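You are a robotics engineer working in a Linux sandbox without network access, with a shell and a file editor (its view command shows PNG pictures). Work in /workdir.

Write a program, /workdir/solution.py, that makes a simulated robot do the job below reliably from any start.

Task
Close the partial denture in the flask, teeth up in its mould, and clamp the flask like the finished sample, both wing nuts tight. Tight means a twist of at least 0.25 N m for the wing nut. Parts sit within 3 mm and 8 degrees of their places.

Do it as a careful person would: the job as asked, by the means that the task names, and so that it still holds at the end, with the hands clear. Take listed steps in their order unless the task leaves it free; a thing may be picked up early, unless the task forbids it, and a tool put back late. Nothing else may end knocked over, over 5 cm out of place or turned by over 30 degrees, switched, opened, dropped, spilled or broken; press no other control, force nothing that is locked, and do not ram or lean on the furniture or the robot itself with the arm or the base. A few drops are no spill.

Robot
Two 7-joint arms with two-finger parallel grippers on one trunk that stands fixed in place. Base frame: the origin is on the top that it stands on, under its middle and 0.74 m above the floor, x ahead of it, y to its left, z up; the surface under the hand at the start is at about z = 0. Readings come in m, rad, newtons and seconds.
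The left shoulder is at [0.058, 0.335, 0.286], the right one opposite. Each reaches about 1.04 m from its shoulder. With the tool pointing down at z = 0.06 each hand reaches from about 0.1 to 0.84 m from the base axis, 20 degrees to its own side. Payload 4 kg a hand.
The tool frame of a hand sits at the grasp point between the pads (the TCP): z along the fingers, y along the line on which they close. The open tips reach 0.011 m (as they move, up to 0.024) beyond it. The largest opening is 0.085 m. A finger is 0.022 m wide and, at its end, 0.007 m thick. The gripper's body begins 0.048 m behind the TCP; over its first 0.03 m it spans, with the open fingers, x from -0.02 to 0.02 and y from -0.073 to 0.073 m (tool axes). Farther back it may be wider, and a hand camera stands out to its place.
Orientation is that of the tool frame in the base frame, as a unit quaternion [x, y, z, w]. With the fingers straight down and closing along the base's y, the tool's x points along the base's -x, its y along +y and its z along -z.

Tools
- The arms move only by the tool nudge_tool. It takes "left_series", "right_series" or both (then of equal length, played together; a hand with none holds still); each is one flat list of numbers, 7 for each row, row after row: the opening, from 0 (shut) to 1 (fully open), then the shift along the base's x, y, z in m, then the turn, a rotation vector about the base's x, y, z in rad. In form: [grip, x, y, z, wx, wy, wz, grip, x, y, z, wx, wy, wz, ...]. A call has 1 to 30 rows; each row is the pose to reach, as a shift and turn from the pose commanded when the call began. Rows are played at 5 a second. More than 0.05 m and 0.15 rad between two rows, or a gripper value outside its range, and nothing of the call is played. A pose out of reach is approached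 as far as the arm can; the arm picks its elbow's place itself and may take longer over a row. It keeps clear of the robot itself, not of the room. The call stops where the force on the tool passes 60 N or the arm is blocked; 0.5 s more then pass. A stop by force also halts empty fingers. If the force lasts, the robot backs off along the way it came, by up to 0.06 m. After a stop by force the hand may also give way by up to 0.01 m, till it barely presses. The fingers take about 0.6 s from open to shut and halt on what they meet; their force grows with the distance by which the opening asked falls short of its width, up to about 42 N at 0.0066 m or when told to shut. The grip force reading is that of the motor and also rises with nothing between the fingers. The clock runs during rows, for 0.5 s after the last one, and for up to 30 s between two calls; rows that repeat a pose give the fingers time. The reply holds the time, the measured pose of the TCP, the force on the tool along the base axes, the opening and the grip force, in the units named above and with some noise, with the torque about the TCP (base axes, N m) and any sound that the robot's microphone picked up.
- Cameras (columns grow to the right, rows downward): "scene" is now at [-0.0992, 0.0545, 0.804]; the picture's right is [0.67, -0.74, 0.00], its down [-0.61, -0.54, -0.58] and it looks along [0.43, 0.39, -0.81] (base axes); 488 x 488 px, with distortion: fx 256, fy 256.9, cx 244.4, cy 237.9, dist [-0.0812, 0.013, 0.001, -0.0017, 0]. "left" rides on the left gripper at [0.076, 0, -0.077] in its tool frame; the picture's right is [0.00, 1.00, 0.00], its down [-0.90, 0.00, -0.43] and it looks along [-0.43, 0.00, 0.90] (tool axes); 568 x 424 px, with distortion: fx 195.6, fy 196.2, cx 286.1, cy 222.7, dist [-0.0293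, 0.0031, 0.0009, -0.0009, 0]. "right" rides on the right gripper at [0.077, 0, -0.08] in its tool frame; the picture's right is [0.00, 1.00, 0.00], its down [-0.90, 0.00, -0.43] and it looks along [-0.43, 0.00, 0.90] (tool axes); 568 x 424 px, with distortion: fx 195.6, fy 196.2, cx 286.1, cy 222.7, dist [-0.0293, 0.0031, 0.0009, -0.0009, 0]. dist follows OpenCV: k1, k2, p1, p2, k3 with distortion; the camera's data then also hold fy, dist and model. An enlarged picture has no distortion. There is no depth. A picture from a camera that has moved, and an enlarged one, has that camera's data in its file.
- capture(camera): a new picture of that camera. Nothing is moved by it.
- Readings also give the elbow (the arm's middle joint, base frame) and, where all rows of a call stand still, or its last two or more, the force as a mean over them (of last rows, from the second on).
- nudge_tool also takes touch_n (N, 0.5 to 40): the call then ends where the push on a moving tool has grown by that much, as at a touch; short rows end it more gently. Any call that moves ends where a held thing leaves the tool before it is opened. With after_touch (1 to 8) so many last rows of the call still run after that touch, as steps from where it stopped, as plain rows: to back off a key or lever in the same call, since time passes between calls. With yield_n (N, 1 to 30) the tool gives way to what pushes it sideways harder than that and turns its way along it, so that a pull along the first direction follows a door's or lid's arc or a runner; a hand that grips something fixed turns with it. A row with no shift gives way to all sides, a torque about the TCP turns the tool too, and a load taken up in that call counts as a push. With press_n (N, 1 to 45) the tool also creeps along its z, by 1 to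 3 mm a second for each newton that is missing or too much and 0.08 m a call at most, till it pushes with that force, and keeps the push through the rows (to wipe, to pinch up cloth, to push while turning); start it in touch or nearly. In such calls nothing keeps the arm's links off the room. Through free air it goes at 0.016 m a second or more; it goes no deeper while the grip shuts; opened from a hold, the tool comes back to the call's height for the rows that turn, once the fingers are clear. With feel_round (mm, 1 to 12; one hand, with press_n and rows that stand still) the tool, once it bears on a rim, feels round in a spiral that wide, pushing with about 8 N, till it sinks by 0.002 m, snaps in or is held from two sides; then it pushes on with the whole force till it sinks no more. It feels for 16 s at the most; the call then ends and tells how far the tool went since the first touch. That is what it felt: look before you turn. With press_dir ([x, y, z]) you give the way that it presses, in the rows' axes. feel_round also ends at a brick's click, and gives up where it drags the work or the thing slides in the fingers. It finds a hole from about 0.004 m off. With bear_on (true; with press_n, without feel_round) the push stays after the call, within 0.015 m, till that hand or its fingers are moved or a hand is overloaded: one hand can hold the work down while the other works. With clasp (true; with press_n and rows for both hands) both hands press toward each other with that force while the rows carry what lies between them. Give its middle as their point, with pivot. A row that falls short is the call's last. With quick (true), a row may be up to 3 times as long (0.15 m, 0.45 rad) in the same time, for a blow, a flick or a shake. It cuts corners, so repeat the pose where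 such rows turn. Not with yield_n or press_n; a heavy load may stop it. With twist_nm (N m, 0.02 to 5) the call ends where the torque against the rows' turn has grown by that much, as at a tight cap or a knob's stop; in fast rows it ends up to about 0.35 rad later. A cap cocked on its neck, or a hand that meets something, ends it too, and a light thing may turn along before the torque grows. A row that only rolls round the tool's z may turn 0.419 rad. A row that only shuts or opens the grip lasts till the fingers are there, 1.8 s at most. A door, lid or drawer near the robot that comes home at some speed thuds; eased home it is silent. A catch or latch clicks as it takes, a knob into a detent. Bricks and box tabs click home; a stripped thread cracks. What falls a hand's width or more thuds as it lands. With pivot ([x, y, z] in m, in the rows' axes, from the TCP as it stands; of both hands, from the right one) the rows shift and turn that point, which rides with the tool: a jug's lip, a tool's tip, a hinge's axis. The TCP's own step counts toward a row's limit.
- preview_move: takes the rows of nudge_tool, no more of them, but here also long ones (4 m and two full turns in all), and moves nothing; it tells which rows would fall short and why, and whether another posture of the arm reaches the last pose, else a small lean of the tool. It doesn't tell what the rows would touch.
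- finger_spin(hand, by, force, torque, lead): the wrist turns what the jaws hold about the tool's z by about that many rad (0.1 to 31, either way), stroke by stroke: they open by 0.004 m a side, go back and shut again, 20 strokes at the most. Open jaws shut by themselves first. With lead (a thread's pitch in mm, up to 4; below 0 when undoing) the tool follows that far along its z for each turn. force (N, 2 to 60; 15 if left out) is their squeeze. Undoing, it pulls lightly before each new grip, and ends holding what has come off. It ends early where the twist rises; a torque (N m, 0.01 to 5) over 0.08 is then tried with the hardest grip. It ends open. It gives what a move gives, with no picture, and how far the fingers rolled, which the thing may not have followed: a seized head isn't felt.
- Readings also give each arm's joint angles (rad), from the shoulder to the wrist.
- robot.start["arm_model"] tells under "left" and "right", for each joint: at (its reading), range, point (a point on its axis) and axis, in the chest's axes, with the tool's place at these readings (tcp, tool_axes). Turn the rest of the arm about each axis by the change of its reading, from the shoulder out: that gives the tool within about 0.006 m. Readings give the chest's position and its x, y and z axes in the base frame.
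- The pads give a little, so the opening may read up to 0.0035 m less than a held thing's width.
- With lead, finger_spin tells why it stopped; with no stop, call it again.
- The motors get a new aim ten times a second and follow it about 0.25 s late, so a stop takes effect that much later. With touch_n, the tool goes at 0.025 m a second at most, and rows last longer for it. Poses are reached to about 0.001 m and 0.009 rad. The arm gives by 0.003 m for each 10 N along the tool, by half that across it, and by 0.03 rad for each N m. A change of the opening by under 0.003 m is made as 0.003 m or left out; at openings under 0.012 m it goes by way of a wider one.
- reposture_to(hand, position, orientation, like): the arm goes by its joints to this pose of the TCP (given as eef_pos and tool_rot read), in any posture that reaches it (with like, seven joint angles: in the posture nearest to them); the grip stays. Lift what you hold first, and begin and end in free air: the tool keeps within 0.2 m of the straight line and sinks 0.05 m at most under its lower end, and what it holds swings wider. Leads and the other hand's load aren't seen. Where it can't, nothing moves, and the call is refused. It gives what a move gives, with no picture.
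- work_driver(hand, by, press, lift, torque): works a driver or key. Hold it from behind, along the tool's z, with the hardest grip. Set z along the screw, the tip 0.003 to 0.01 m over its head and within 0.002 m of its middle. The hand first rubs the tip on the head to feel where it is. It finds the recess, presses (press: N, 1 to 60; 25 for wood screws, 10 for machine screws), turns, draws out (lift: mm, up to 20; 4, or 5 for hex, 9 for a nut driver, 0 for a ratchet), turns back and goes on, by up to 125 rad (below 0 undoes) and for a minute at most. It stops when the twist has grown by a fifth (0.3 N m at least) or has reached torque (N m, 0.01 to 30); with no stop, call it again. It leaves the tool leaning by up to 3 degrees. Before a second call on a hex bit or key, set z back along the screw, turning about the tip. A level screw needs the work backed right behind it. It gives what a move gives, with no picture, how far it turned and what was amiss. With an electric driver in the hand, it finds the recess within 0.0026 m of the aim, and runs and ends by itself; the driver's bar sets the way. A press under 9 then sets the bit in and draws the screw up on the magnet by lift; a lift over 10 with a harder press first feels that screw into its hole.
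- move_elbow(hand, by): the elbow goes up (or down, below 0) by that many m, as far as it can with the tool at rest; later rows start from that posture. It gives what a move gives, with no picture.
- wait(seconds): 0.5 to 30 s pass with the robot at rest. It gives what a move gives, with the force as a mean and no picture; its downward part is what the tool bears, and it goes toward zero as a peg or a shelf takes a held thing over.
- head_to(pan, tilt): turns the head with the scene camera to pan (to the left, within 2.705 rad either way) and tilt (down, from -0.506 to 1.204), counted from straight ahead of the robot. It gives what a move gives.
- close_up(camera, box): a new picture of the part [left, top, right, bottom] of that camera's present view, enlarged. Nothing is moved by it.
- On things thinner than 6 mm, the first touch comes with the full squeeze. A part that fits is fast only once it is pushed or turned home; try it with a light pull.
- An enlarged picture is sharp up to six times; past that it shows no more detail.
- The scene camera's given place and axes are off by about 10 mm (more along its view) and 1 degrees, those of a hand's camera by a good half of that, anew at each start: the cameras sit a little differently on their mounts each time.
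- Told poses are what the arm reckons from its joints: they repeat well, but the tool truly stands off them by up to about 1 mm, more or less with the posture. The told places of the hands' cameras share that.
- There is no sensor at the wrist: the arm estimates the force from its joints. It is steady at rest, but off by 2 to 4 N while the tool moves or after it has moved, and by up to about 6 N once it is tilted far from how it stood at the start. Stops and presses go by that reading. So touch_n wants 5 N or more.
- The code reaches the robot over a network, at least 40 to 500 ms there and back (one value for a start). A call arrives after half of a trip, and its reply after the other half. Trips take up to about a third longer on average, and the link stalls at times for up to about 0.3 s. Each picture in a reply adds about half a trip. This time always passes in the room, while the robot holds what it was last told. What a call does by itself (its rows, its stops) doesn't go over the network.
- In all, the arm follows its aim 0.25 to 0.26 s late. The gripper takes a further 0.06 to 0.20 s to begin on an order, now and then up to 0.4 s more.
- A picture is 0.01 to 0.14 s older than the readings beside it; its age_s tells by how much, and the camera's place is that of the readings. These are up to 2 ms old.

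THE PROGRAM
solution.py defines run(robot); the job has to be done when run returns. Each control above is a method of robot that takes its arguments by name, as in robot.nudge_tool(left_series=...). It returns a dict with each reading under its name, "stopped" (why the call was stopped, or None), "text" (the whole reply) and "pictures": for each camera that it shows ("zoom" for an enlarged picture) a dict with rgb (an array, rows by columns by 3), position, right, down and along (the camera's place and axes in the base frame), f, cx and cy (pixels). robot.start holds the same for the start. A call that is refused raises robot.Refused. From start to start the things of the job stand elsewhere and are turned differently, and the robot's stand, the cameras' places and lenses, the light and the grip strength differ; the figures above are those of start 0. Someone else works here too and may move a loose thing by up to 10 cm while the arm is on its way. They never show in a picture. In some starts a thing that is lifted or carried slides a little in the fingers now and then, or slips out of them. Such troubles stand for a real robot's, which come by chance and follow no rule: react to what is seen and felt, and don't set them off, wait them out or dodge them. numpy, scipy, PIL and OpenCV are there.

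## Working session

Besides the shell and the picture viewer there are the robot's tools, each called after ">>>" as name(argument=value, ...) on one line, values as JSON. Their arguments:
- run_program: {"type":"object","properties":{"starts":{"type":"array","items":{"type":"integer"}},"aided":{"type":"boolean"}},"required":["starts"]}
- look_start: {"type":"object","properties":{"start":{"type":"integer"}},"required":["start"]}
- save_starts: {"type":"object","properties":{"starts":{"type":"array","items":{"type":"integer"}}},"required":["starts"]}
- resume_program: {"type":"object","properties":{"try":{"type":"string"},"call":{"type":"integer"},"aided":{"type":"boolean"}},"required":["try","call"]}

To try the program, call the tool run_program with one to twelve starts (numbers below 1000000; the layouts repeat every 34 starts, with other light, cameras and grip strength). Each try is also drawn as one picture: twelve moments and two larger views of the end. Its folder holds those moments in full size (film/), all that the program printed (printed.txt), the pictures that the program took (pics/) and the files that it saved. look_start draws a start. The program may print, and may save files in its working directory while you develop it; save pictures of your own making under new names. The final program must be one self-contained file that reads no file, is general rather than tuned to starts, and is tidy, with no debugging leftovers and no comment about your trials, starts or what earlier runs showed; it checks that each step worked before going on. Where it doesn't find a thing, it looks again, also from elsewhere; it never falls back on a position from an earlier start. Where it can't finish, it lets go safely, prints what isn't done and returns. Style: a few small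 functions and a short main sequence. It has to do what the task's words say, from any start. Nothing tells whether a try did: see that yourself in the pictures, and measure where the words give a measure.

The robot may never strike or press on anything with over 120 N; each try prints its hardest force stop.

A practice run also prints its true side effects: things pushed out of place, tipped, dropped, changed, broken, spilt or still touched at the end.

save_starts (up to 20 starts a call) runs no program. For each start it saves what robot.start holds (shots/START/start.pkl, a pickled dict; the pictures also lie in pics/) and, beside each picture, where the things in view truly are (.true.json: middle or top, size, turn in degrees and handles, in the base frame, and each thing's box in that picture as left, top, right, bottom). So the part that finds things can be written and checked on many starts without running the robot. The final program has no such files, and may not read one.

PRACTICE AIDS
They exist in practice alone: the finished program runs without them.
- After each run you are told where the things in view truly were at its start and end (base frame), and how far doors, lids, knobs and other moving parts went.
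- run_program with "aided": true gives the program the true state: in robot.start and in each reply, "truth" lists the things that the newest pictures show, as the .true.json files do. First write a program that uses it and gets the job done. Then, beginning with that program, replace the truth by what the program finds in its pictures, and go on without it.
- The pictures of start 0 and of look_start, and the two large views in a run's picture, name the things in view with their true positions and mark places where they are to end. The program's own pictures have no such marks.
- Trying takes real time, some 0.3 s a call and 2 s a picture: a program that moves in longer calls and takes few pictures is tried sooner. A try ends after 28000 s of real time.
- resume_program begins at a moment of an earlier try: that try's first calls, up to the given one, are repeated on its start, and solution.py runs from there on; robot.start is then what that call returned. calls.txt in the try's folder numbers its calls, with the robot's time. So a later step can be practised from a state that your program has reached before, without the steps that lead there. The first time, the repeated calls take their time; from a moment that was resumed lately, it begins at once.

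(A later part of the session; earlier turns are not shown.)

```bash
cd /workdir; for s in 27 33; do echo == $s; awk '/MOVE denture/{f=1} f' runs/034_start$s/log.txt | grep -v -E "STATE|preview:" | cut -c1-170 | awk '/no way was/{n++} n<1' | tail -24; done
```

```text
== 27
 279.5   sank 11.6 of 13.5 True [-1.4, 1.2, 1.7]
 282.8 MOVE denture left seat w10 r0.30 tw-45 lean-0 -> r0.47 tw49 [231.7 -114.1 30.3 | 159.5 0.0 0.0] (real 441s, previews 32)
 286.7   at left [232.2 88.6 87.2 | -100.0 0.0 -179.8] [ 28.  26. -35. 131.  30.  31.  14.] elbow 0.67
 286.7   o008 denture 0.74 [230.8 84.5 0.1 | 80.2 -0.0 0.0] err [-0.2 -0.5 -0.2] yaw 0 tilt 0
 286.7      lead denture 0.83 err [-0.2 -0.5 -0.2] yaw 0 tilt 0
 297.2   picked w 0.0092
 302.0   at left [226.8 -112.6 145.0 | -20.6 -0.2 -180.0] [ 63.  32. -10.  95.   7.  53. -55.] elbow 0.64
 302.0   o009 denture 0.48 [233.4 -115.4 112.2 | 158.7 0.1 0.1] err [ 1.4 -0.4 -0.1] yaw -0 tilt 1
 302.0   o009 denture 0.58 [230.6 -114.3 109.8 | 159.5 -1.7 0.2] err [-1.2  0.7 -2.5] yaw 1 tilt 1
 302.0   o009 ask half 0.80 [232.0 -113.7 12.0 | 159.5 0.0 -0.0] err [ 1.   0.3 -0. ] yaw -0 tilt 0
 311.3   o010 denture 0.62 [231.8 -114.3 38.9 | 159.2 0.2 -0.0] err [-1.2  0.7 -2.4] yaw 0 tilt 2
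 311.3   o010 denture 0.67 [233.9 -115.3 40.8 | 158.9 5.8 0.2] err [ 0.2  0.  -0.6] yaw -0 tilt 2
 311.3   o010 ask half 0.83 [231.7 -114.2 12.1 | 159.6 0.0 -0.0] err [ 0.7 -0.2  0.1] yaw -0 tilt 0
 317.2   sank 8.3 of 11.8 True [-0.9, 0.6, 1.9]
 320.3   o011 ask half 0.83 [231.8 -114.0 12.1 | 159.6 0.0 -0.0] err [ 0.8 -0.   0.1] yaw -0 tilt 0
 320.3   o011 denture 0.73 [234.0 -115.0 32.0 | 159.2 5.3 -0.1] err [ 0.3  0.2 -0.4] yaw 0 tilt 7
 320.3      lead denture 1.21 err [ 0.3  0.2 -0.4] yaw 0 tilt 7
 320.3 PRINT Trouble: the denture does not sit right
 329.6   at left [252.1 -79.5 209.8 | 63.2 -0.1 179.8] [  73.   25.   11.   94.   -5.   62. -123.] elbow 0.67
 336.7   at left [270.4 -131.7 209.7 | -24.7 0.2 -179.7] [ 59.  32. -10.  81.   6.  67. -45.] elbow 0.64
 342.1   at left [218.6 -152.3 210.2 | -112.6 -0.2 179.7] [ 53.  35. -32.  81.  19.  69.  26.] elbow 0.63
 350.0     reply move_elbow ['left hand out of reach, approached as far as the arm can: row 1']
 350.0   at left [196.1 -101.2 210.4 | 159.9 0.3 -179.8] [ 60.  26. -18.  94.   9.  62. 120.] elbow 0.67
 350.0 ANY1 denture 4 1351 0.76 [235.1 -113.0 31.3 | 159.8 9.1 -11.5] err [ 0.4  1.  -1.3] yaw 1 tilt 7 (real 597s)
== 33
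 242.1 MOVE denture left seat w10 r0.40 tw-38 lean-0 -> r0.42 tw113 [483.7 320.8 30.3 | 112.0 0.0 0.0] (real 430s, previews 24)
 249.1   at left [314.7 639.2 87.1 | 12.7 0.0 179.9] [-66.  33. -22. 112.  19.  39.  20.] elbow 0.64
 249.1   o006 denture 0.68 [309.6 638.3 -0.0 | 11.2 -0.0 -0.0] err [-1.4  0.3 -0.3] yaw 0 tilt 0
 249.1      lead denture 0.38 err [-1.4  0.3 -0.3] yaw 0 tilt 0
 259.6   picked w 0.0096
 265.1   at left [482.5 325.7 144.5 | 111.6 -0.1 -179.8] [   6.   27.    8.  105.   -5.   49. -107.] elbow 0.66
 265.1   o007 denture 0.53 [482.2 321.1 112.0 | 111.3 -0.2 0.6] err [-1.7 -0.9  0.7] yaw -1 tilt 0
 265.1   o007 denture 0.52 [483.3 320.0 109.5 | 112.9 -0.5 0.4] err [-0.6 -2.  -1.8] yaw 1 tilt 0
 265.1   o007 ask half 0.71 [482.4 320.4 12.1 | 112.1 0.0 -0.0] err [-1.6  0.4  0.1] yaw 0 tilt 0
 272.8   o008 denture 0.55 [482.9 319.5 39.1 | 111.2 0.2 0.1] err [-1.1 -2.5 -2.2] yaw 0 tilt 0
 272.8   o008 denture 0.52 [483.3 318.3 38.5 | 110.3 3.2 0.2] err [-0.8 -3.3 -2.8] yaw -1 tilt 0
 272.8   o008 ask half 0.71 [482.8 320.1 12.0 | 112.1 -0.0 0.0] err [-1.2  0.   0. ] yaw 0 tilt 0
 278.5   sank 9.1 of 13.1 True [0.6, 0.0, 2.5]
 281.7   o009 ask half 0.75 [482.7 320.2 11.7 | 112.1 -0.1 0.0] err [-1.3  0.2 -0.3] yaw 0 tilt 0
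 281.7   o009 denture 0.69 [481.4 323.7 32.2 | 111.4 -6.0 0.3] err [-1.2 -1.  -0.1] yaw 0 tilt 7
 281.7      lead denture 0.76 err [-1.2 -1.  -0.1] yaw 0 tilt 7
 281.7 PRINT Trouble: the denture does not sit right
 289.0   at left [455.1 354.8 210.7 | 130.8 -0.1 -180.0] [   9.   18.   16.  104.   -6.   58. -121.] elbow 0.69
 296.2   at left [511.4 350.6 209.8 | 43.1 0.4 -180.0] [ -5.  25.  -2.  93.   1.  62. -41.] elbow 0.67
 301.7   at left [510.0 295.4 210.0 | -44.6 -0.3 -179.9] [-13.  27. -25.  93.  12.  62.  29.] elbow 0.66
 307.3   at left [454.2 294.3 210.0 | -132.8 0.2 179.6] [-30.  26. -50. 103.  23.  62. 105.] elbow 0.67
 307.3 ANY2 denture 4 1509 0.69 [484.9 323.8 44.6 | 109.9 -8.1 -167.3] err [-0.1  0.2 -2.9] yaw -1 tilt 7 (real 593s)
```

```bash
cd /workdir && wc -l src/*.py && cat src/f_job.py
```

```text
  248 src/a_geometry.py
  182 src/b_vision.py
  191 src/c_arm.py
  371 src/d_scene.py
  326 src/e_plan.py
  415 src/f_job.py
 1733 total


# ---------------------------------------------------------------- looking round

STATIONS = np.array((138, 96, 54, 12, -30, -72))
OUTLOOKS = ((0, 0.35, 90), (21, 0.5, -90), (10, 0.45, 0))       # added bearing, radius and twist
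NEARBY = 0.125      # how far from its last place a lost part is sought at first
TILES = [(x, y, x + 0.5, y + 0.5) for x in (0, 0.25, 0.5) for y in (0, 0.35)]


def go_to_look(bench, arm, pose):
    """Brings a hand's camera to a pose; tells whether it could."""
    try:
        make_way(bench, arm)
        travel(bench, arm, pose)
    except Trouble:
        return False
    if not arm.calibrated:
        arm.calibrate()
    if arm.opening != WIDEST:
        arm.jaws(WIDEST)
    return True


def look_round(bench, place, radius, outlook):
    """Pictures of the table from all the arms' stations that lie within the radius of a place."""
    views = []
    for arm in bench.arms:
        size = np.tile(arm.robot.start["pictures"][arm.name]["rgb"].shape[1::-1], 2)
        stations = [arm.station(bearing, *outlook[1:]) for bearing in STATIONS + outlook[0]]
        stations = [pose for pose in stations if norm(pose[:2, 3] - place) < radius]
        if stations and norm(stations[0] - arm.pose) > norm(stations[-1] - arm.pose):
            stations.reverse()
        for pose in stations:
            if go_to_look(bench, arm, pose):
                views += [arm.picture(size * tile) for tile in TILES]
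    return views


def find_missing(bench, place, radii):
    """Looks ever farther round a place until all parts are found; returns the carved map."""
    views = []
    for radius, outlook in zip(radii, OUTLOOKS):
        views += look_round(bench, place, radius, outlook)
        heights, before = carve(views), bench.clamp.pose
        missing = [part for part in bench.parts + [bench.sample] if not part.seen]
        identify(views, heights, missing, [part for part in bench.things if part.seen and not part.seated])
        for part in bench.stack[1:]:
            part.pose = bench.clamp.pose @ inv(before) @ part.pose
        if all(part.seen for part in bench.parts):
            return heights
    raise Trouble("not found: " + ", ".join(part.kind.name for part in bench.parts if not part.seen))


def survey(bench):
    """Finds the parts, maps all else that is on the table and decides which arm does the work."""
    for arm in bench.arms:
        if not arm.calibrated:
            make_way(bench, next(other for other in bench.arms if other is not arm))
    heights = find_missing(bench, bench.middle, (0.62, 0.8, 2))
    bench.table, bench.others = obstacles(heights, bench.things)
    bench.hazards = 1 - grown(bench.table.astype(np.uint8), 0.09)
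    choose_worker(bench)


def look_closely(bench, part):
    """Looks from all round at where a part was last, and finds it however it lies; tells whether it is there."""
    shape, place = part.kind.shape, part.pose[:3, 3] * (1, 1, 0)
    arm = min(bench.arms, key=lambda arm: abs(norm(place[:2] - arm.column) - 0.45) - 0.1 * (arm is bench.worker))
    radius, bearing = arm.polar(down(place, 0))[:2]
    poses = [arm.pose_at(np.clip(radius, 0.32, 0.58), bearing, 0.21, twist, 0) @ frame((0.04, 0, 0))
             for twist in np.copysign(2.3, arm.twist) * np.linspace(1, -1, 4)]
    views = [arm.look(place + np.c_[circle(NEARBY + 0.02), np.zeros(20)]) for pose in poses if go_to_look(bench, arm, pose)]
    places = np.array([(place + step)[:2] for step in level_shifts(NEARBY, 0.005) if norm(step) < NEARBY])
    places = places[((grown(carve(views), 0.021) > 0) & (bench.others == 0))[cells(places)]]
    if len(views) < 2 or not len(places):
        return False
    found = find_anyhow(views, shape, places, bench.near(part, 0.3))
    if found.score < 0.56:
        return False
    if part.kind in (RING, BAR) and found.pose[2, 2] < 0:       # both their faces are alike
        found.pose = found.pose @ frame((0, 0, np.ptp(shape.points[:, 2])), (np.pi, 0, 0))
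    lying = attitude(shape, found.pose)
    square = levelled(found.pose @ inv(lying)) @ lying
    on_table = np.abs(apply(square, shape.points) - apply(found.pose, shape.points))[:, 2].max() < 0.003
    part.pose, part.seen, part.lead = square if on_table else found.pose, True, 0.0
    return True


def find_again(bench):
    """Finds the parts that have slipped or been moved."""
    for part in bench.parts:
        if not part.seen and (part is bench.clamp or not look_closely(bench, part)):
            bench.clamp.kind = stack(len(bench.stack) - 1)
            try:
                find_missing(bench, part.pose[:2, 3], (0.3, 0.62, 2))
            finally:
                bench.clamp.kind = stack(0)
            if part is not bench.clamp:
                look_closely(bench, part)


def turned(pose, angles):
    return [changed(pose, np.array([0, 0, 0, 0, 0, angle])) for angle in angles]


def right_way_round(view, part, cover):
    """Turns a part's pose by half a turn where its two ends fit the picture better so."""
    if part.kind.telltale:
        poses = part.pose, part.pose @ HALF_TURN
        scores = [fit(view, part.kind.telltale, pose, (0.0005,) * 3 + (0.005,) * 3, cover).score for pose in poses]
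        part.lead += scores[0] - scores[1]
        if part.lead < -0.03:
            part.pose, part.lead = poses[1], -part.lead


def locate(bench, arm, part):
    """Finds a part exactly from the hand that hovers over it."""
    view, cover = arm.look(part.points, margin=22), bench.cover(part)
    found = search(view, part.kind.shape, turned(part.pose, np.linspace(-0.24, 0.24, 7)), 0.015, ON_TABLE, cover)
    if found.score < 0.4:
        part.seen = False
        raise Trouble(f"the {part.kind.name} is not where it was")
    part.pose = found.pose
    right_way_round(view, part, cover)


def locate_base(bench, view, base, span):
    """Finds the part that another goes onto; the clamp and all that is in it follow."""
    starts = turned(base.pose, np.linspace(-8, 8, 5) * span)
    found = search(view, base.kind.shape, starts, span, ON_TABLE, bench.cover(base))
    if found.score < 0.35:
        bench.clamp.seen = False
        raise Trouble(f"the {base.kind.name} is not where it was")
    drift = levelled(found.pose) @ inv(levelled(base.pose))
    for part in bench.stack:
        part.pose = drift @ part.pose


def look_at_seat(arm, part):
    near = norm(part.base.points - part.seat[:3, 3], axis=1) < max(0.05, part.kind.shape.points[:, 0].max() + 0.02)
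    return arm.look(np.vstack([part.points, part.base.points[near]]))


# ---------------------------------------------------------------- moving the parts

def backed(tool, height):
    """The tool drawn back upward, square to the line on which the fingers close."""
    return shifted(tool, height * unit((0, 0, 1) - tool[2, 1] * tool[:3, 1]))


def hover_over(bench, part, move):
    if not move.arm.calibrated:
        move.arm.calibrate()
    move.arm.opening = move.grip.opening
    travel(bench, move.arm, backed(part.pose @ move.grip.pose, HOVER))


def pick(bench, part, move):
    arm, grip, expected = move.arm, move.grip, part.pose
    locate(bench, arm, part)
    if norm(change(expected, part.pose)[3:]) > 1:
        raise Trouble(f"the {part.kind.name} lies the other way round")
    tool = part.pose @ grip.pose
    arm.move(backed(tool, HOVER - 0.025))
    arm.move(tool, step=0.006, touch_n=9)
    arm.settle(tool)
    arm.jaws(0)
    if abs(arm.width - grip.width) > 0.004:
        raise Trouble(f"the fingers did not close on the {part.kind.name}")
    part.failed.clear()
    arm.load, arm.grip = part, Grip(inv(part.pose) @ arm.pose, arm.width)
    arm.move(raised(arm.pose, 0.015), step=0.008)


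def let_go(arm, rise=0.04):
    """Opens the fingers round what they hold and takes the hand straight up."""
    part, arm.load = arm.load, None
    part.pose = arm.pose @ inv(arm.grip.pose)
    arm.jaws(arm.grip.width + SPARE + 0.004)
    arm.move(raised(arm.pose, rise))


def set_down(bench, move):
    """Puts the held part on the table; unless it is sure how it then lies, it is to be looked for."""
    arm, part = move.arm, move.arm.load
    travel(bench, arm, raised(move.goal @ arm.grip.pose, 0.012))
    arm.sink(0.0135)
    let_go(arm)
    part.pose, part.seen = move.result, upright(move.goal) or (part.kind is NUT and abs(move.goal[2, 1]) > 0.9)


def put_aside(bench, arm):
    """Frees a hand of its load: on a free spot if there is a way to one, else right below."""
    part, room = arm.load, bench.room(without=[arm.load])
    part.pose = arm.pose @ inv(arm.grip.pose)
    for move in islice(table_moves(bench, room, part, attitude(part.kind.shape, part.pose))(arm, arm.grip), 4):
        if route(room, arm, move.goal @ arm.grip.pose, arm.grip.width, load_points(part, arm.grip)):
            return set_down(bench, move)
    arm.sink(part.points[:, 2].min())
    part.seen = False
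    let_go(arm)


def locate_held(bench, view, arm):
    """Finds how a part sits in the fingers: as it was taken, or else slid down or swung in them."""
    part, tool, cover = arm.load, view.tool, bench.cover(arm.load)
    found = search(view, part.kind.shape, [part.pose], 0.003, (0.003, 0.0005, 0.00002, 0.005, 0.005, 0.02), cover, tool)
    starts = [tool @ frame((0, 0, 0.012 + slide), (0, swing, 0)) @ frame((0, 0, -0.012)) @ inv(arm.grip.pose)
              for swing, slide in product(np.linspace(-0.3, 0.3, 7), np.linspace(0, 0.009, 7))]
    slid = search(view, part.kind.shape, starts, 0.0003, (0.00005, 0.0005, 0.002, 0.005, 0.02, 0.02), cover, tool)
    if slid.score > found.score + (0.08 if norm(change(part.pose, found.pose)[:3]) < 0.0016 else -0.04):
        found = slid
    if found.score < 0.33:
        raise Trouble(f"the {part.kind.name} does not sit in the fingers as it should")
    part.pose, arm.grip = found.pose, Grip(inv(found.pose) @ tool, arm.grip.width)


def line_up(bench, arm, turn, span):
    """Looks at the held part and its seat in one picture; returns the tool's pose with the part seated."""
    part = arm.load
    part.pose = arm.pose @ inv(arm.grip.pose)
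    view = look_at_seat(arm, part)
    locate_held(bench, view, arm)
    locate_base(bench, view, part.base, span)
    return part.seat @ turn @ arm.grip.pose


def put_in_place(bench, arm, goal):
    """Carries the held part over its seat and lowers it by sight until it bears on it."""
    part, hover = arm.load, arm.load.kind.hover
    turn = inv(part.seat) @ goal
    travel(bench, arm, raised(goal @ arm.grip.pose, 0.112 - goal[2, 3]))
    tool = line_up(bench, arm, turn, 0.012)
    arm.move(raised(tool, arm.pose[2, 3] - tool[2, 3]))
    arm.move(raised(tool, hover), step=0.006, touch_n=10)
    for attempt, aside in enumerate((0, 0.001, -0.001, 0, 0.002, -0.002)):
        arm.settle(raised(tool, hover))
        tool = line_up(bench, arm, turn, 0.003) @ frame((aside, 0, 0))
        arm.settle(raised(tool, hover))
        for touch in (6, 12):
            arm.sink(arm.pose[2, 3] - tool[2, 3] + 0.003, touch)
            if arm.pose[2, 3] - tool[2, 3] < 0.0018 + 0.0003 * attempt:
                return
        arm.move(raised(arm.pose, tool[2, 3] + hover - arm.pose[2, 3]))
    raise Trouble(f"the {part.kind.name} does not go into its place")


def check_seated(bench, arm, part):
    """Looks at a part together with its seat, and notes whether it sits right."""
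    view, cover = look_at_seat(arm, part), bench.cover(part)
    locate_base(bench, view, part.base, 0.004)
    starts = [part.pose, levelled(part.pose, part.seat[2, 3])]
    found = search(view, part.kind.shape, starts, 0.004, (0.003, 0.003, 0.002, 0.04, 0.04, 0.05), cover)
    part.pose, part.seen = found.pose, found.score > 0.35
    right_way_round(view, part, cover)
    seat = min(part.seats, key=lambda seat: abs(change(seat, part.pose)[5]))
    allowed = (0.0025, 0.0025, 0.003, 0.06, 0.06, np.inf if part.kind is NUT else 0.1)
    if part.seen and (np.abs(change(seat, part.pose)) < allowed).all():
        part.pose, part.seated = levelled(part.pose, seat[2, 3]), True


def bring_on(bench, part):
    """Makes one move with a part: to its seat if it can, else to where that will be possible."""
    move = next_move(bench, part)
    part.failed.append(part.pose @ move.grip.pose)      # until it is in the fingers
    hover_over(bench, part, move)
    if part.base and upright(part.pose) and norm(change(part.seat, part.pose)[:3]) < 0.005:
        check_seated(bench, move.arm, part)
    if part.seated:
        return
    pick(bench, part, move)
    if move.result is not None:
        return set_down(bench, move)
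    put_in_place(bench, move.arm, move.goal)
    let_go(move.arm, 0.004 if part.kind is NUT else 0.03)
    check_seated(bench, move.arm, part)
    if not part.seated:
        part.seen = False
        raise Trouble(f"the {part.kind.name} does not sit right")


# ---------------------------------------------------------------- the nuts

PITCH = 0.00125 / (2 * np.pi)   # per radian
ROUND_WINGS = 0.054


def take_nut(bench, arm, nut, ahead=0.0):
    """Shuts the fingers on the hub of a nut on its stud, turned ahead of its wings by the given angle."""
    def tool():
        return nut.pose @ seating_grips(NUT)[0].pose

    def twisted(twist):
        radius, bearing, height, _, _ = arm.polar(down(tool()[:3, 3], 0))
        return arm.pose_at(radius, bearing, height, twist, 0)

    def wings(near):
        return near + wrap(2 * (arm.polar(tool())[3] - ahead - near)) / 2

    if arm.opening != ROUND_WINGS:
        arm.jaws(ROUND_WINGS)
    if norm(arm.pose[:2, 3] - nut.pose[:2, 3]) > 0.01:
        travel(bench, arm, raised(twisted(wings(0.7)), 0.03))
    else:
        arm.roll(wings(0.7) - arm.twist)
    watch_nut(bench, arm, nut)
    goal = twisted(wings(arm.twist))
    if arm.pose[2, 3] > goal[2, 3] + 0.008:
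        arm.move(raised(goal, arm.pose[2, 3] - goal[2, 3]))
        arm.move(goal, step=0.006, touch_n=10)
    arm.settle(goal)
    arm.jaws(0)
    if abs(arm.width - 0.017) > 0.003:
        raise Trouble("the fingers did not close on the nut's hub")


def watch_nut(bench, arm, nut):
    """Looks how far a nut has really turned, and where its stud is now."""
    view = look_at_seat(arm, nut)
    locate_base(bench, view, nut.base, 0.004)
    found = search(view, NUT.shape, turned(nut.pose, np.linspace(-0.6, 0.6, 9)), 0.002,
                   (0.001, 0.001, 0.001, 0.01, 0.01, 0.2), bench.cover(nut))
    if found.score < 0.3:
        raise Trouble("a nut is not to be seen on its stud")
    nut.slack += wrap(heading(found.pose) - heading(nut.pose))
    nut.pose = flat(*found.pose[:2, 3], heading(found.pose), nut.base.pose[2, 3] + 0.01 + PITCH * max(0, nut.slack))


def turn_nut(arm, nut, angle, **options):
    """Screws the gripped nut down by an angle; returns the twist that the hand then feels."""
    before = arm.twist
    arm.roll(-angle, -PITCH * angle, **options)
    angle = before - arm.twist
    nut.pose, nut.slack = nut.pose @ flat(0, 0, -angle, -PITCH * angle * (nut.slack > 0)), nut.slack - angle
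    return arm.read("ft_torque")[2]


def run_down(bench, nut):
    """One stroke that takes a free nut nearer to the bar."""
    arm = bench.worker
    take_nut(bench, arm, nut)
    if turn_nut(arm, nut, min(np.pi, arm.twist + 1.7, nut.slack - 0.5), twist_nm=0.6) > TIGHT:
        nut.slack = 0.0
    arm.jaws(ROUND_WINGS)


def tighten(bench):
    """One short stroke on the nut that is behind, so that the bar comes down level."""
    arm = bench.worker
    nut = max((nut for nut in bench.nuts if not nut.tight), key=lambda nut: nut.slack)
    take_nut(bench, arm, nut, ahead=0.38)
    for _ in range(3):
        if not nut.tight:
            nut.twists.append(turn_nut(arm, nut, 0.24, rest=2))
    arm.jaws(ROUND_WINGS)


# ---------------------------------------------------------------- the job

def free_hands(bench):
    """Puts down what a hand still holds, and takes the hands up off the work."""
    for arm in bench.arms:
        if arm.load:
            put_aside(bench, arm)
        elif arm.pose[2, 3] < TALL:
            arm.jaws(max(arm.opening, arm.width + SPARE))
            arm.play(between(arm.pose, raised(arm.pose, 0.05), 0.02, 1))


def repeat(bench, step, until, tries=8):
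    """Repeats a step until its aim is met; after a trouble it frees the hands and looks for lost parts."""
    troubles, upset = 0, False
    for _ in range(40):
        try:
            if upset:
                free_hands(bench)
            upset = False
            if bench.worker:
                find_again(bench)
            if until():
                return
            step()
        except Trouble as trouble:
            troubles, upset = troubles + 1, True
            print("Trouble:", trouble)
            if troubles == tries:
                raise
    raise Trouble("the work does not get on")


def do_job(bench):
    clamp = bench.clamp
    repeat(bench, lambda: survey(bench), lambda: bench.worker, tries=3)
    repeat(bench, lambda: bring_on(bench, clamp), lambda: can_work(bench.room([clamp]), bench.worker, clamp.pose))
    for part in bench.flask:
        repeat(bench, lambda: bring_on(bench, part), lambda: part.seated)
    for nut in bench.nuts:
        repeat(bench, lambda: bring_on(bench, nut), lambda: nut.seated)
        repeat(bench, lambda: run_down(bench, nut), lambda: nut.slack < 0.8)
    repeat(bench, lambda: tighten(bench), lambda: all(nut.tight for nut in bench.nuts))


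def run(robot):
    bench = Bench(robot)
    try:
        do_job(bench)
        print("The denture is closed in the flask, and both wing nuts are tight.")
    except Trouble as trouble:
        undone = [f"the {part.kind.name} is not in its place" for part in bench.parts[1:] if not part.seated]
        print(f"Stopped, as {trouble}. Not done:", "; ".join(undone or ["the wing nuts are not both tight"]))
    with suppress(Trouble):
        free_hands(bench)
        for arm in bench.arms:
            make_way(bench, arm)
```

```bash
cd /workdir && cat src/e_plan.py
```

```text
# ---------------------------------------------------------------- planning

HOVER = 0.055       # the hand waits this high over a grip
SPARE = 0.012       # the jaws open this much wider than what they take
NO_LOAD = np.zeros((0, 3))


class Bench:
    """The arms, the parts and all else that is known about the table."""

    def __init__(self, robot):
        self.arms = [Arm(robot, "left"), Arm(robot, "right")]
        self.clamp, self.sample = Part(stack(0)), Part(SAMPLE)
        lower = Part(LOWER, self.clamp)
        ring = Part(RING, lower)
        self.bar = Part(BAR, self.clamp)
        self.flask = [lower, Part(DENTURE, lower), ring, Part(LID, ring), self.bar]
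        self.nuts = [Part(NUT, self.bar, stud) for stud in STUDS]
        self.parts = [self.clamp, *self.flask, *self.nuts]
        self.table, self.others = np.zeros(CELLS, bool), np.full(CELLS, UNSEEN, np.float32)
        self.hazards = np.ones(CELLS, np.uint8)
        self.worker = None
        eye = robot.start["pictures"]["scene"]
        self.middle = (np.array(eye["position"]) - np.array(eye["along"]) * eye["position"][2] / eye["along"][2])[:2]

    @property
    def things(self):
        return [part for part in self.parts + [self.sample] if part.pose is not None]

    @property
    def stack(self):
        return [self.clamp] + [part for part in self.parts if part.seated]

    def room(self, without=()):
        meshes = [part.mesh for part in self.things if part not in without]
        return Room(np.maximum(self.others, painted(np.concatenate(meshes)) if meshes else 0), self.hazards, self.table)

    def near(self, part, radius):
        return [other for other in self.things if other is not part and other.seen
                and norm(other.pose[:2, 3] - part.pose[:2, 3]) < radius]

    def cover(self, part):
        """The meshes of the other parts nearby, which may hide this one."""
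        return [other.mesh for other in self.near(part, 0.2)]


def lean_cost(lean):
    """A negative lean brings the camera down toward the table, and costs more."""
    return abs(lean) + 2 * max(0, -lean - 0.36)


class Room:
    """The heights over which a hand has to stay, with narrow and with wide margins."""

    def __init__(self, heights, hazards, table):
        self.narrow = np.maximum(heights, grown(heights * (heights > 0.04), 0.006))
        self.wide, self.generous = (np.maximum(grown(heights, margin), TALL * hazards) for margin in (0.012, 0.024))
        self.table = table

    def cost(self, arm, tool, width):
        """How awkward a pose of the tool is; infinite where the hand can't be."""
        radius, bearing, _, _, lean = arm.polar(tool)
        if not 0.245 < radius < 0.68 or abs(tool[2, 1]) > 0.5:
            return np.inf
        swivel, bend, twist = np.abs(arm.posture(tool)[4:])
        if bend > 2 or (abs(lean) > 0.15 and (bend < 0.3 or swivel > 1.9)):
            return np.inf
        points = apply(tool, hand_points(min(WIDEST, width + SPARE)))
        gap = post_gap(points)
        if gap < 0.004 or (points[:, 2] < self.narrow[cells(points)]).any():
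            return np.inf
        close = (points[:, 2] < self.wide[cells(points)]).any()
        return (close + 20 * max(0, 0.04 - gap) + 0.1 * twist ** 2 + 3 * max(0, twist - 2.6) + lean_cost(lean)
                + 2 * abs(tool[2, 1]) + 0.3 * swivel ** 2 + 15 * max(0, 0.3 - radius, radius - 0.6) + max(0, -arm.side * bearing - 1.2))


@dataclass
class Grip:
    pose: np.ndarray    # of the tool, in the part's frame
    width: float
    cost: float = 0.0
    release: np.ndarray = None      # how the part is to be let go, if not as it lay

    @property
    def opening(self):
        return min(WIDEST, self.width + SPARE)


def grip_for(lying, hold, flip=1, lean=0.0, cost=0.0):
    """The grip from above on a part that lies squarely on the table."""
    axis, point, width = hold
    x, y, z = apply(lying, np.array(point) / 1000)
    across = flip * lying[:2, axis]
    lowest = 0.002 + max(0.005 * np.cos(lean) + 0.006 * abs(np.sin(lean)), 0.011 * abs(np.sin(lean)))
    pads = down((x, y, max(z, lowest)), np.arctan2(-across[0], across[1]), lean)
    return Grip(inv(lying) @ pads @ frame((0, 0, 0.005 - fingertip(width / 1000))), width / 1000, cost)


def all_grips(kind, lying):
    holds = [hold for hold in kind.holds if abs(lying[2, hold[0]]) < 0.5]
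    return [grip_for(lying, hold, flip, lean, 0.4 * min(i, 3)) for i, hold in enumerate(holds) for flip in (1, -1)
            for lean in np.radians((0, -20, -40, 15, 30, 45, 60))]


def seating_grips(kind):
    return [grip_for(frame(), kind.holds[0], flip) for flip in (1, -1)]


def tipping_grips(kind, lying):
    """The grips with which a part that is not upright can be turned until it tips onto its foot; the best first.

    A part that lies on its head may have to be tipped onto its side first.
    """
    grips, tilts = [], np.radians((65, 110) if lying[2, 2] < -0.5 else (20,))
    for grip, tilt in product((grip for grip in all_grips(kind, lying) if abs(grip.pose[2, 1]) < 0.5), tilts):
        release = min((resting(kind.shape, sign * tilt * grip.pose[:3, 1]) for sign in (1, -1)),
                      key=lambda pose: (pose @ grip.pose)[2, 2])
        taking, leaving = lying @ grip.pose, release @ grip.pose
        if all(abs(leaning(tool)) < 1.35 and apply(tool, hand_points(grip.width))[:, 2].min() > 0.001 for tool in (taking, leaving)):
            cost = 0.65 * lean_cost(leaning(leaving)) ** 2 + 15 * max(0, 0.07 - leaving[2, 3]) + 3 * (tilt > 1.6)
            grips.append(Grip(grip.pose, grip.width, cost, release))
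    return sorted(grips, key=lambda grip: grip.cost + lean_cost(leaning(lying @ grip.pose)))


def detours(a, b):
    """Ways between two places in an arm's polar coordinates, the plainest first."""
    upright = [np.array([0.42, p[1], p[2], np.clip(p[3], -2, 2), 0]) for p in (a, b)]
    ahead = (upright[0] + upright[1]) / 2 * (1, 0, 1, 1, 1)
    return ([a, b], [a, np.r_[b[0], a[1], b[2:]], b], [a, np.r_[a[0], b[1], a[2:]], b],
            [a, *upright, b], [a, ahead, b], [a, upright[0], ahead, upright[1], b],
            [a, np.r_[0.58, a[1:]], np.r_[0.58, b[1:]], b])


def sweep(arm, knots):
    """Polar coordinates along the knots, close enough together for the rows of a call."""
    line = [knots[0]]
    for a, b in zip(knots, knots[1:]):
        poses = [arm.pose_at(*p) for p in np.linspace(a, b, 9)]
        steps = np.array([change(p, q) for p, q in zip(poses, poses[1:])])
        count = int(8 * max(norm(steps[:, :3], axis=1).max() / 0.04, norm(steps[:, 3:], axis=1).max() / 0.13)) + 1
        line += list(np.linspace(a, b, count + 1)[1:])
    return np.array(line)


def path_over(room, arm, knots, start, goal, width, load, land):
    """Poses along the knots, high enough for the hand; a load is kept as low as the things below allow."""
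    body, line = np.vstack([hand_points(round(width, 3)), load]), sweep(arm, knots)
    points = np.array([apply(arm.pose_at(*p), body) for p in line])
    needed = line[:, 2] + (room.generous[cells(points)] + 0.015 - points[..., 2]).max(1)
    line[:, 2] = maximum_filter1d(needed, 3) if len(load) else np.maximum(line[:, 2], needed.max())
    poses = [arm.pose_at(*p) for p in line]
    if post_gap(np.array([apply(pose, body) for pose in poses[1:]])) < 0.002:
        return None
    corners = [start, poses[0], *poses, poses[-1], *([goal] if land else [])]
    return [pose for a, b in zip(corners, corners[1:]) for pose in between(a, b, 0.045, 0.14)]


def route(room, arm, goal, width, load=NO_LOAD, before=(), land=True):
    """Poses that lead over all that is in between to the goal, or to above it, in a good posture; or None.

    They start where the arm is or, to plan ahead, at the end of the poses given as before.
    """
    start, joints = (before[-1], arm.posture(before[-1])) if before else (arm.pose, arm.joints)
    a, b = arm.polar(start), arm.polar(goal)
    a[3] = arm.wound(start, joints)
    twists = [twist for twist in (b[3], b[3] - np.copysign(2 * np.pi, b[3])) if abs(twist) < 3.7]
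    ways = [way for ways in zip(*[detours(a, np.r_[b[:3], t, b[4]]) for t in twists]) for way in ways]
    if len(load):
        ways.sort(key=lambda way: not all(room.table[cells(arm.pose_at(*p)[:3, 3])] for p in sweep(arm, way)))
    for knots in ways:
        path = path_over(room, arm, knots, start, goal, width, load, land)
        if path:
            postures = arm.foresee(joints, path)
            if (postures[:, 5].min() > min(0.06, joints[5] - 0.03) and postures[:, 7].min() > min(0.36, postures[0, 7] - 0.02)
                    and arm.reaches(*([before] if before else []), path)):
                return path
    return None


def travel(bench, arm, goal):
    """Takes a hand, with what it holds, over everything to the goal."""
    room = bench.room(without=[arm.load])
    hand = (arm.grip.width, load_points(arm.load, arm.grip)) if arm.load else (arm.opening,)
    path = route(room, arm, goal, *hand)
    if not path:
        radius, bearing, height, twist, _ = arm.polar(down(goal[:3, 3], heading(goal)))
        upright = route(room, arm, arm.pose_at(np.clip(radius, 0.32, 0.58), bearing, height, twist, 0), *hand, land=False)
        if upright:
            arm.follow(upright)
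        arm.call("move_elbow", hand=arm.name, by=0.3)
        path = route(room, arm, goal, *hand)
    if not path:
        raise Trouble(f"the {arm.name} arm found no way to where it was needed")
    try:
        arm.follow(path)
    except Blocked:
        if norm(arm.pose[:2, 3] - goal[:2, 3]) > 0.03:
            cv2.circle(bench.hazards, [int(i) for i in cells(arm.pose[:3, 3])[::-1]], round(0.06 / CELL), 1, -1)
        raise
    arm.raise_elbow()


def make_way(bench, arm):
    """Sends the other arm to wait at its side, unless it is there."""
    other = next(other for other in bench.arms if other is not arm)
    if norm(change(other.pose, other.station(54))[:3]) > 0.02:
        travel(bench, other, other.station(54))


@dataclass
class Move:
    """An arm takes a part with a grip and lets it go at the goal."""
    arm: Arm
    grip: Grip
    goal: np.ndarray
    result: np.ndarray = None       # where it should then lie on the table; None if the goal is its seat


def load_points(part, grip):
    return apply(inv(grip.pose), part.kind.shape.points[::12])


def failures(part, tool):
    return sum(norm(change(tool, other) * np.repeat((35, 7), 3)) < 1 for other in part.failed)


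def first_possible(bench, room, part, arms, grips, moves):
    """The first move that an arm can really make; moves(arm, grip) gives the choices."""
    takes = list(product(arms, grips))
    costs = [room.cost(arm, tool, grip.width) + grip.cost + (0, 0.7, np.inf)[min(2, failures(part, tool))]
             for arm, grip in takes for tool in [part.pose @ grip.pose]]
    for i in [i for i in np.argsort(costs) if costs[i] < np.inf][:14]:
        arm, grip = takes[i]
        options = list(islice(moves(arm, grip), 4))
        if not options:
            continue
        make_way(bench, arm)
        there = route(room, arm, part.pose @ grip.pose, grip.opening)
        for move in options if there else ():
            if route(room, arm, move.goal @ grip.pose, grip.width, load_points(part, grip), before=there):
                return move
    return None


def seating_moves(bench, part):
    around = bench.room(without=[part, *bench.stack])

    def moves(arm, grip):
        costs = [(around.cost(arm, seat @ grip.pose, grip.width), seat) for seat in part.seats]
        return (Move(arm, grip, seat) for cost, seat in sorted(costs, key=lambda c: c[0]) if cost < np.inf)
    return moves


def can_work(room, arm, clamp):
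    """Whether an arm can fill the clamp and turn both nuts where it stands."""
    radii, bearings = np.array([arm.polar(down(apply(clamp, (x, 0, 0)), 0))[:2] for x in STUDS]).T
    if radii.min() < 0.26 or radii.max() > 0.63 or (arm.side * bearings).min() < -1.3:
        return False
    tools = [arm.pose_at(r, b, 0.1, twist, 0) for r, b in zip(radii, bearings) for twist in np.linspace(-2.1, 2.1, 7)]
    tools += [clamp @ down((0, 0, 0.037), yaw) for yaw in (0, np.pi)]
    return (post_gap(np.array([apply(tool, hand_points(0.06)) for tool in tools])) > 0.02
            and all(room.cost(arm, tool, 0.05) < np.inf for tool in tools))


def spots(bench, room, part, lying):
    """Free places where the part, lying so, is handy for the working arm; the nearest first."""
    arm, outline = bench.worker, apply(lying, part.kind.shape.points[::6])
    onward = seating_grips(part.kind) if upright(lying) else tipping_grips(part.kind, lying)[:2]
    places = [arm.column + radius * np.array([np.cos(bearing), np.sin(bearing)])
              for radius in np.arange(0.3, 0.57, 0.035) for bearing in arm.side * np.arange(-1.2, 2.2, 0.035 / radius)]
    places.sort(key=lambda p: norm(p - part.pose[:2, 3]) + 0.3 * norm(p - bench.clamp.pose[:2, 3]))

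    def handy(tool, width):
        return room.cost(arm, tool, width) < 0.35 + lean_cost(leaning(tool))

    for place in (p for p in places if bench.table[cells(p)] and not room.generous[cells(p)]):
        for level in (flat(*place, yaw) for yaw in np.radians(range(0, 360, 20))):
            under = cells(apply(level, outline))
            if bench.table[under].all() and not room.generous[under].any():
                if can_work(room, arm, level) if part is bench.clamp else any(
                        handy(level @ lying @ grip.pose, grip.width) for grip in onward):
                    yield level


def table_moves(bench, room, part, result):
    """The moves to free spots at which the part ends up lying as told."""
    free = list(islice(spots(bench, room, part, result), 1500))

    def moves(arm, grip):
        goal = result if grip.release is None else grip.release
        start, tried = arm.polar(part.pose @ grip.pose), list(part.former)
        costs = [room.cost(arm, tool, grip.width) + norm((arm.polar(tool) - start) * (2, 0.8, 0, 0.1, 0))
                 for tool in (level @ goal @ grip.pose for level in free)]
        for level in (free[i] for i in np.argsort(costs) if costs[i] < np.inf):
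            if all(norm(change(level @ result, other) * (10, 10, 0, 1, 1, 1)) > 1 for other in tried):
                tried.append(level @ result)
                yield Move(arm, grip, level @ goal, level @ result)
    return moves


def next_move(bench, part):
    """The move that does most for a part: to its seat, else setting it up, else to a handier spot."""
    room, kind, lying = bench.room(without=[part]), part.kind, attitude(part.kind.shape, part.pose)
    move = None
    if not upright(lying):
        move = first_possible(bench, room, part, bench.arms, tipping_grips(kind, lying), table_moves(bench, room, part, frame()))
    elif part is not bench.clamp and np.allclose(part.pose, levelled(part.pose), atol=0.001):
        move = first_possible(bench, room, part, [bench.worker], seating_grips(kind), seating_moves(bench, part))
    if not move:
        part.former.append(part.pose)
        move = first_possible(bench, room, part, bench.arms, all_grips(kind, lying), table_moves(bench, room, part, lying))
    if not move:
        raise Trouble(f"no way was found to move the {kind.name}")
    return move


def choose_worker(bench):
    """The arm that can work at the clamp where it stands, or else that has the most parts in easy reach."""
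    room = bench.room(without=[bench.clamp])

    def merit(arm):
        radii = np.array([norm(part.pose[:2, 3] - arm.column) for part in bench.parts])
        return 10 * can_work(room, arm, bench.clamp.pose) + ((radii > 0.25) & (radii < 0.65)).sum() - radii.mean()
    bench.worker = max(bench.arms, key=merit)
```

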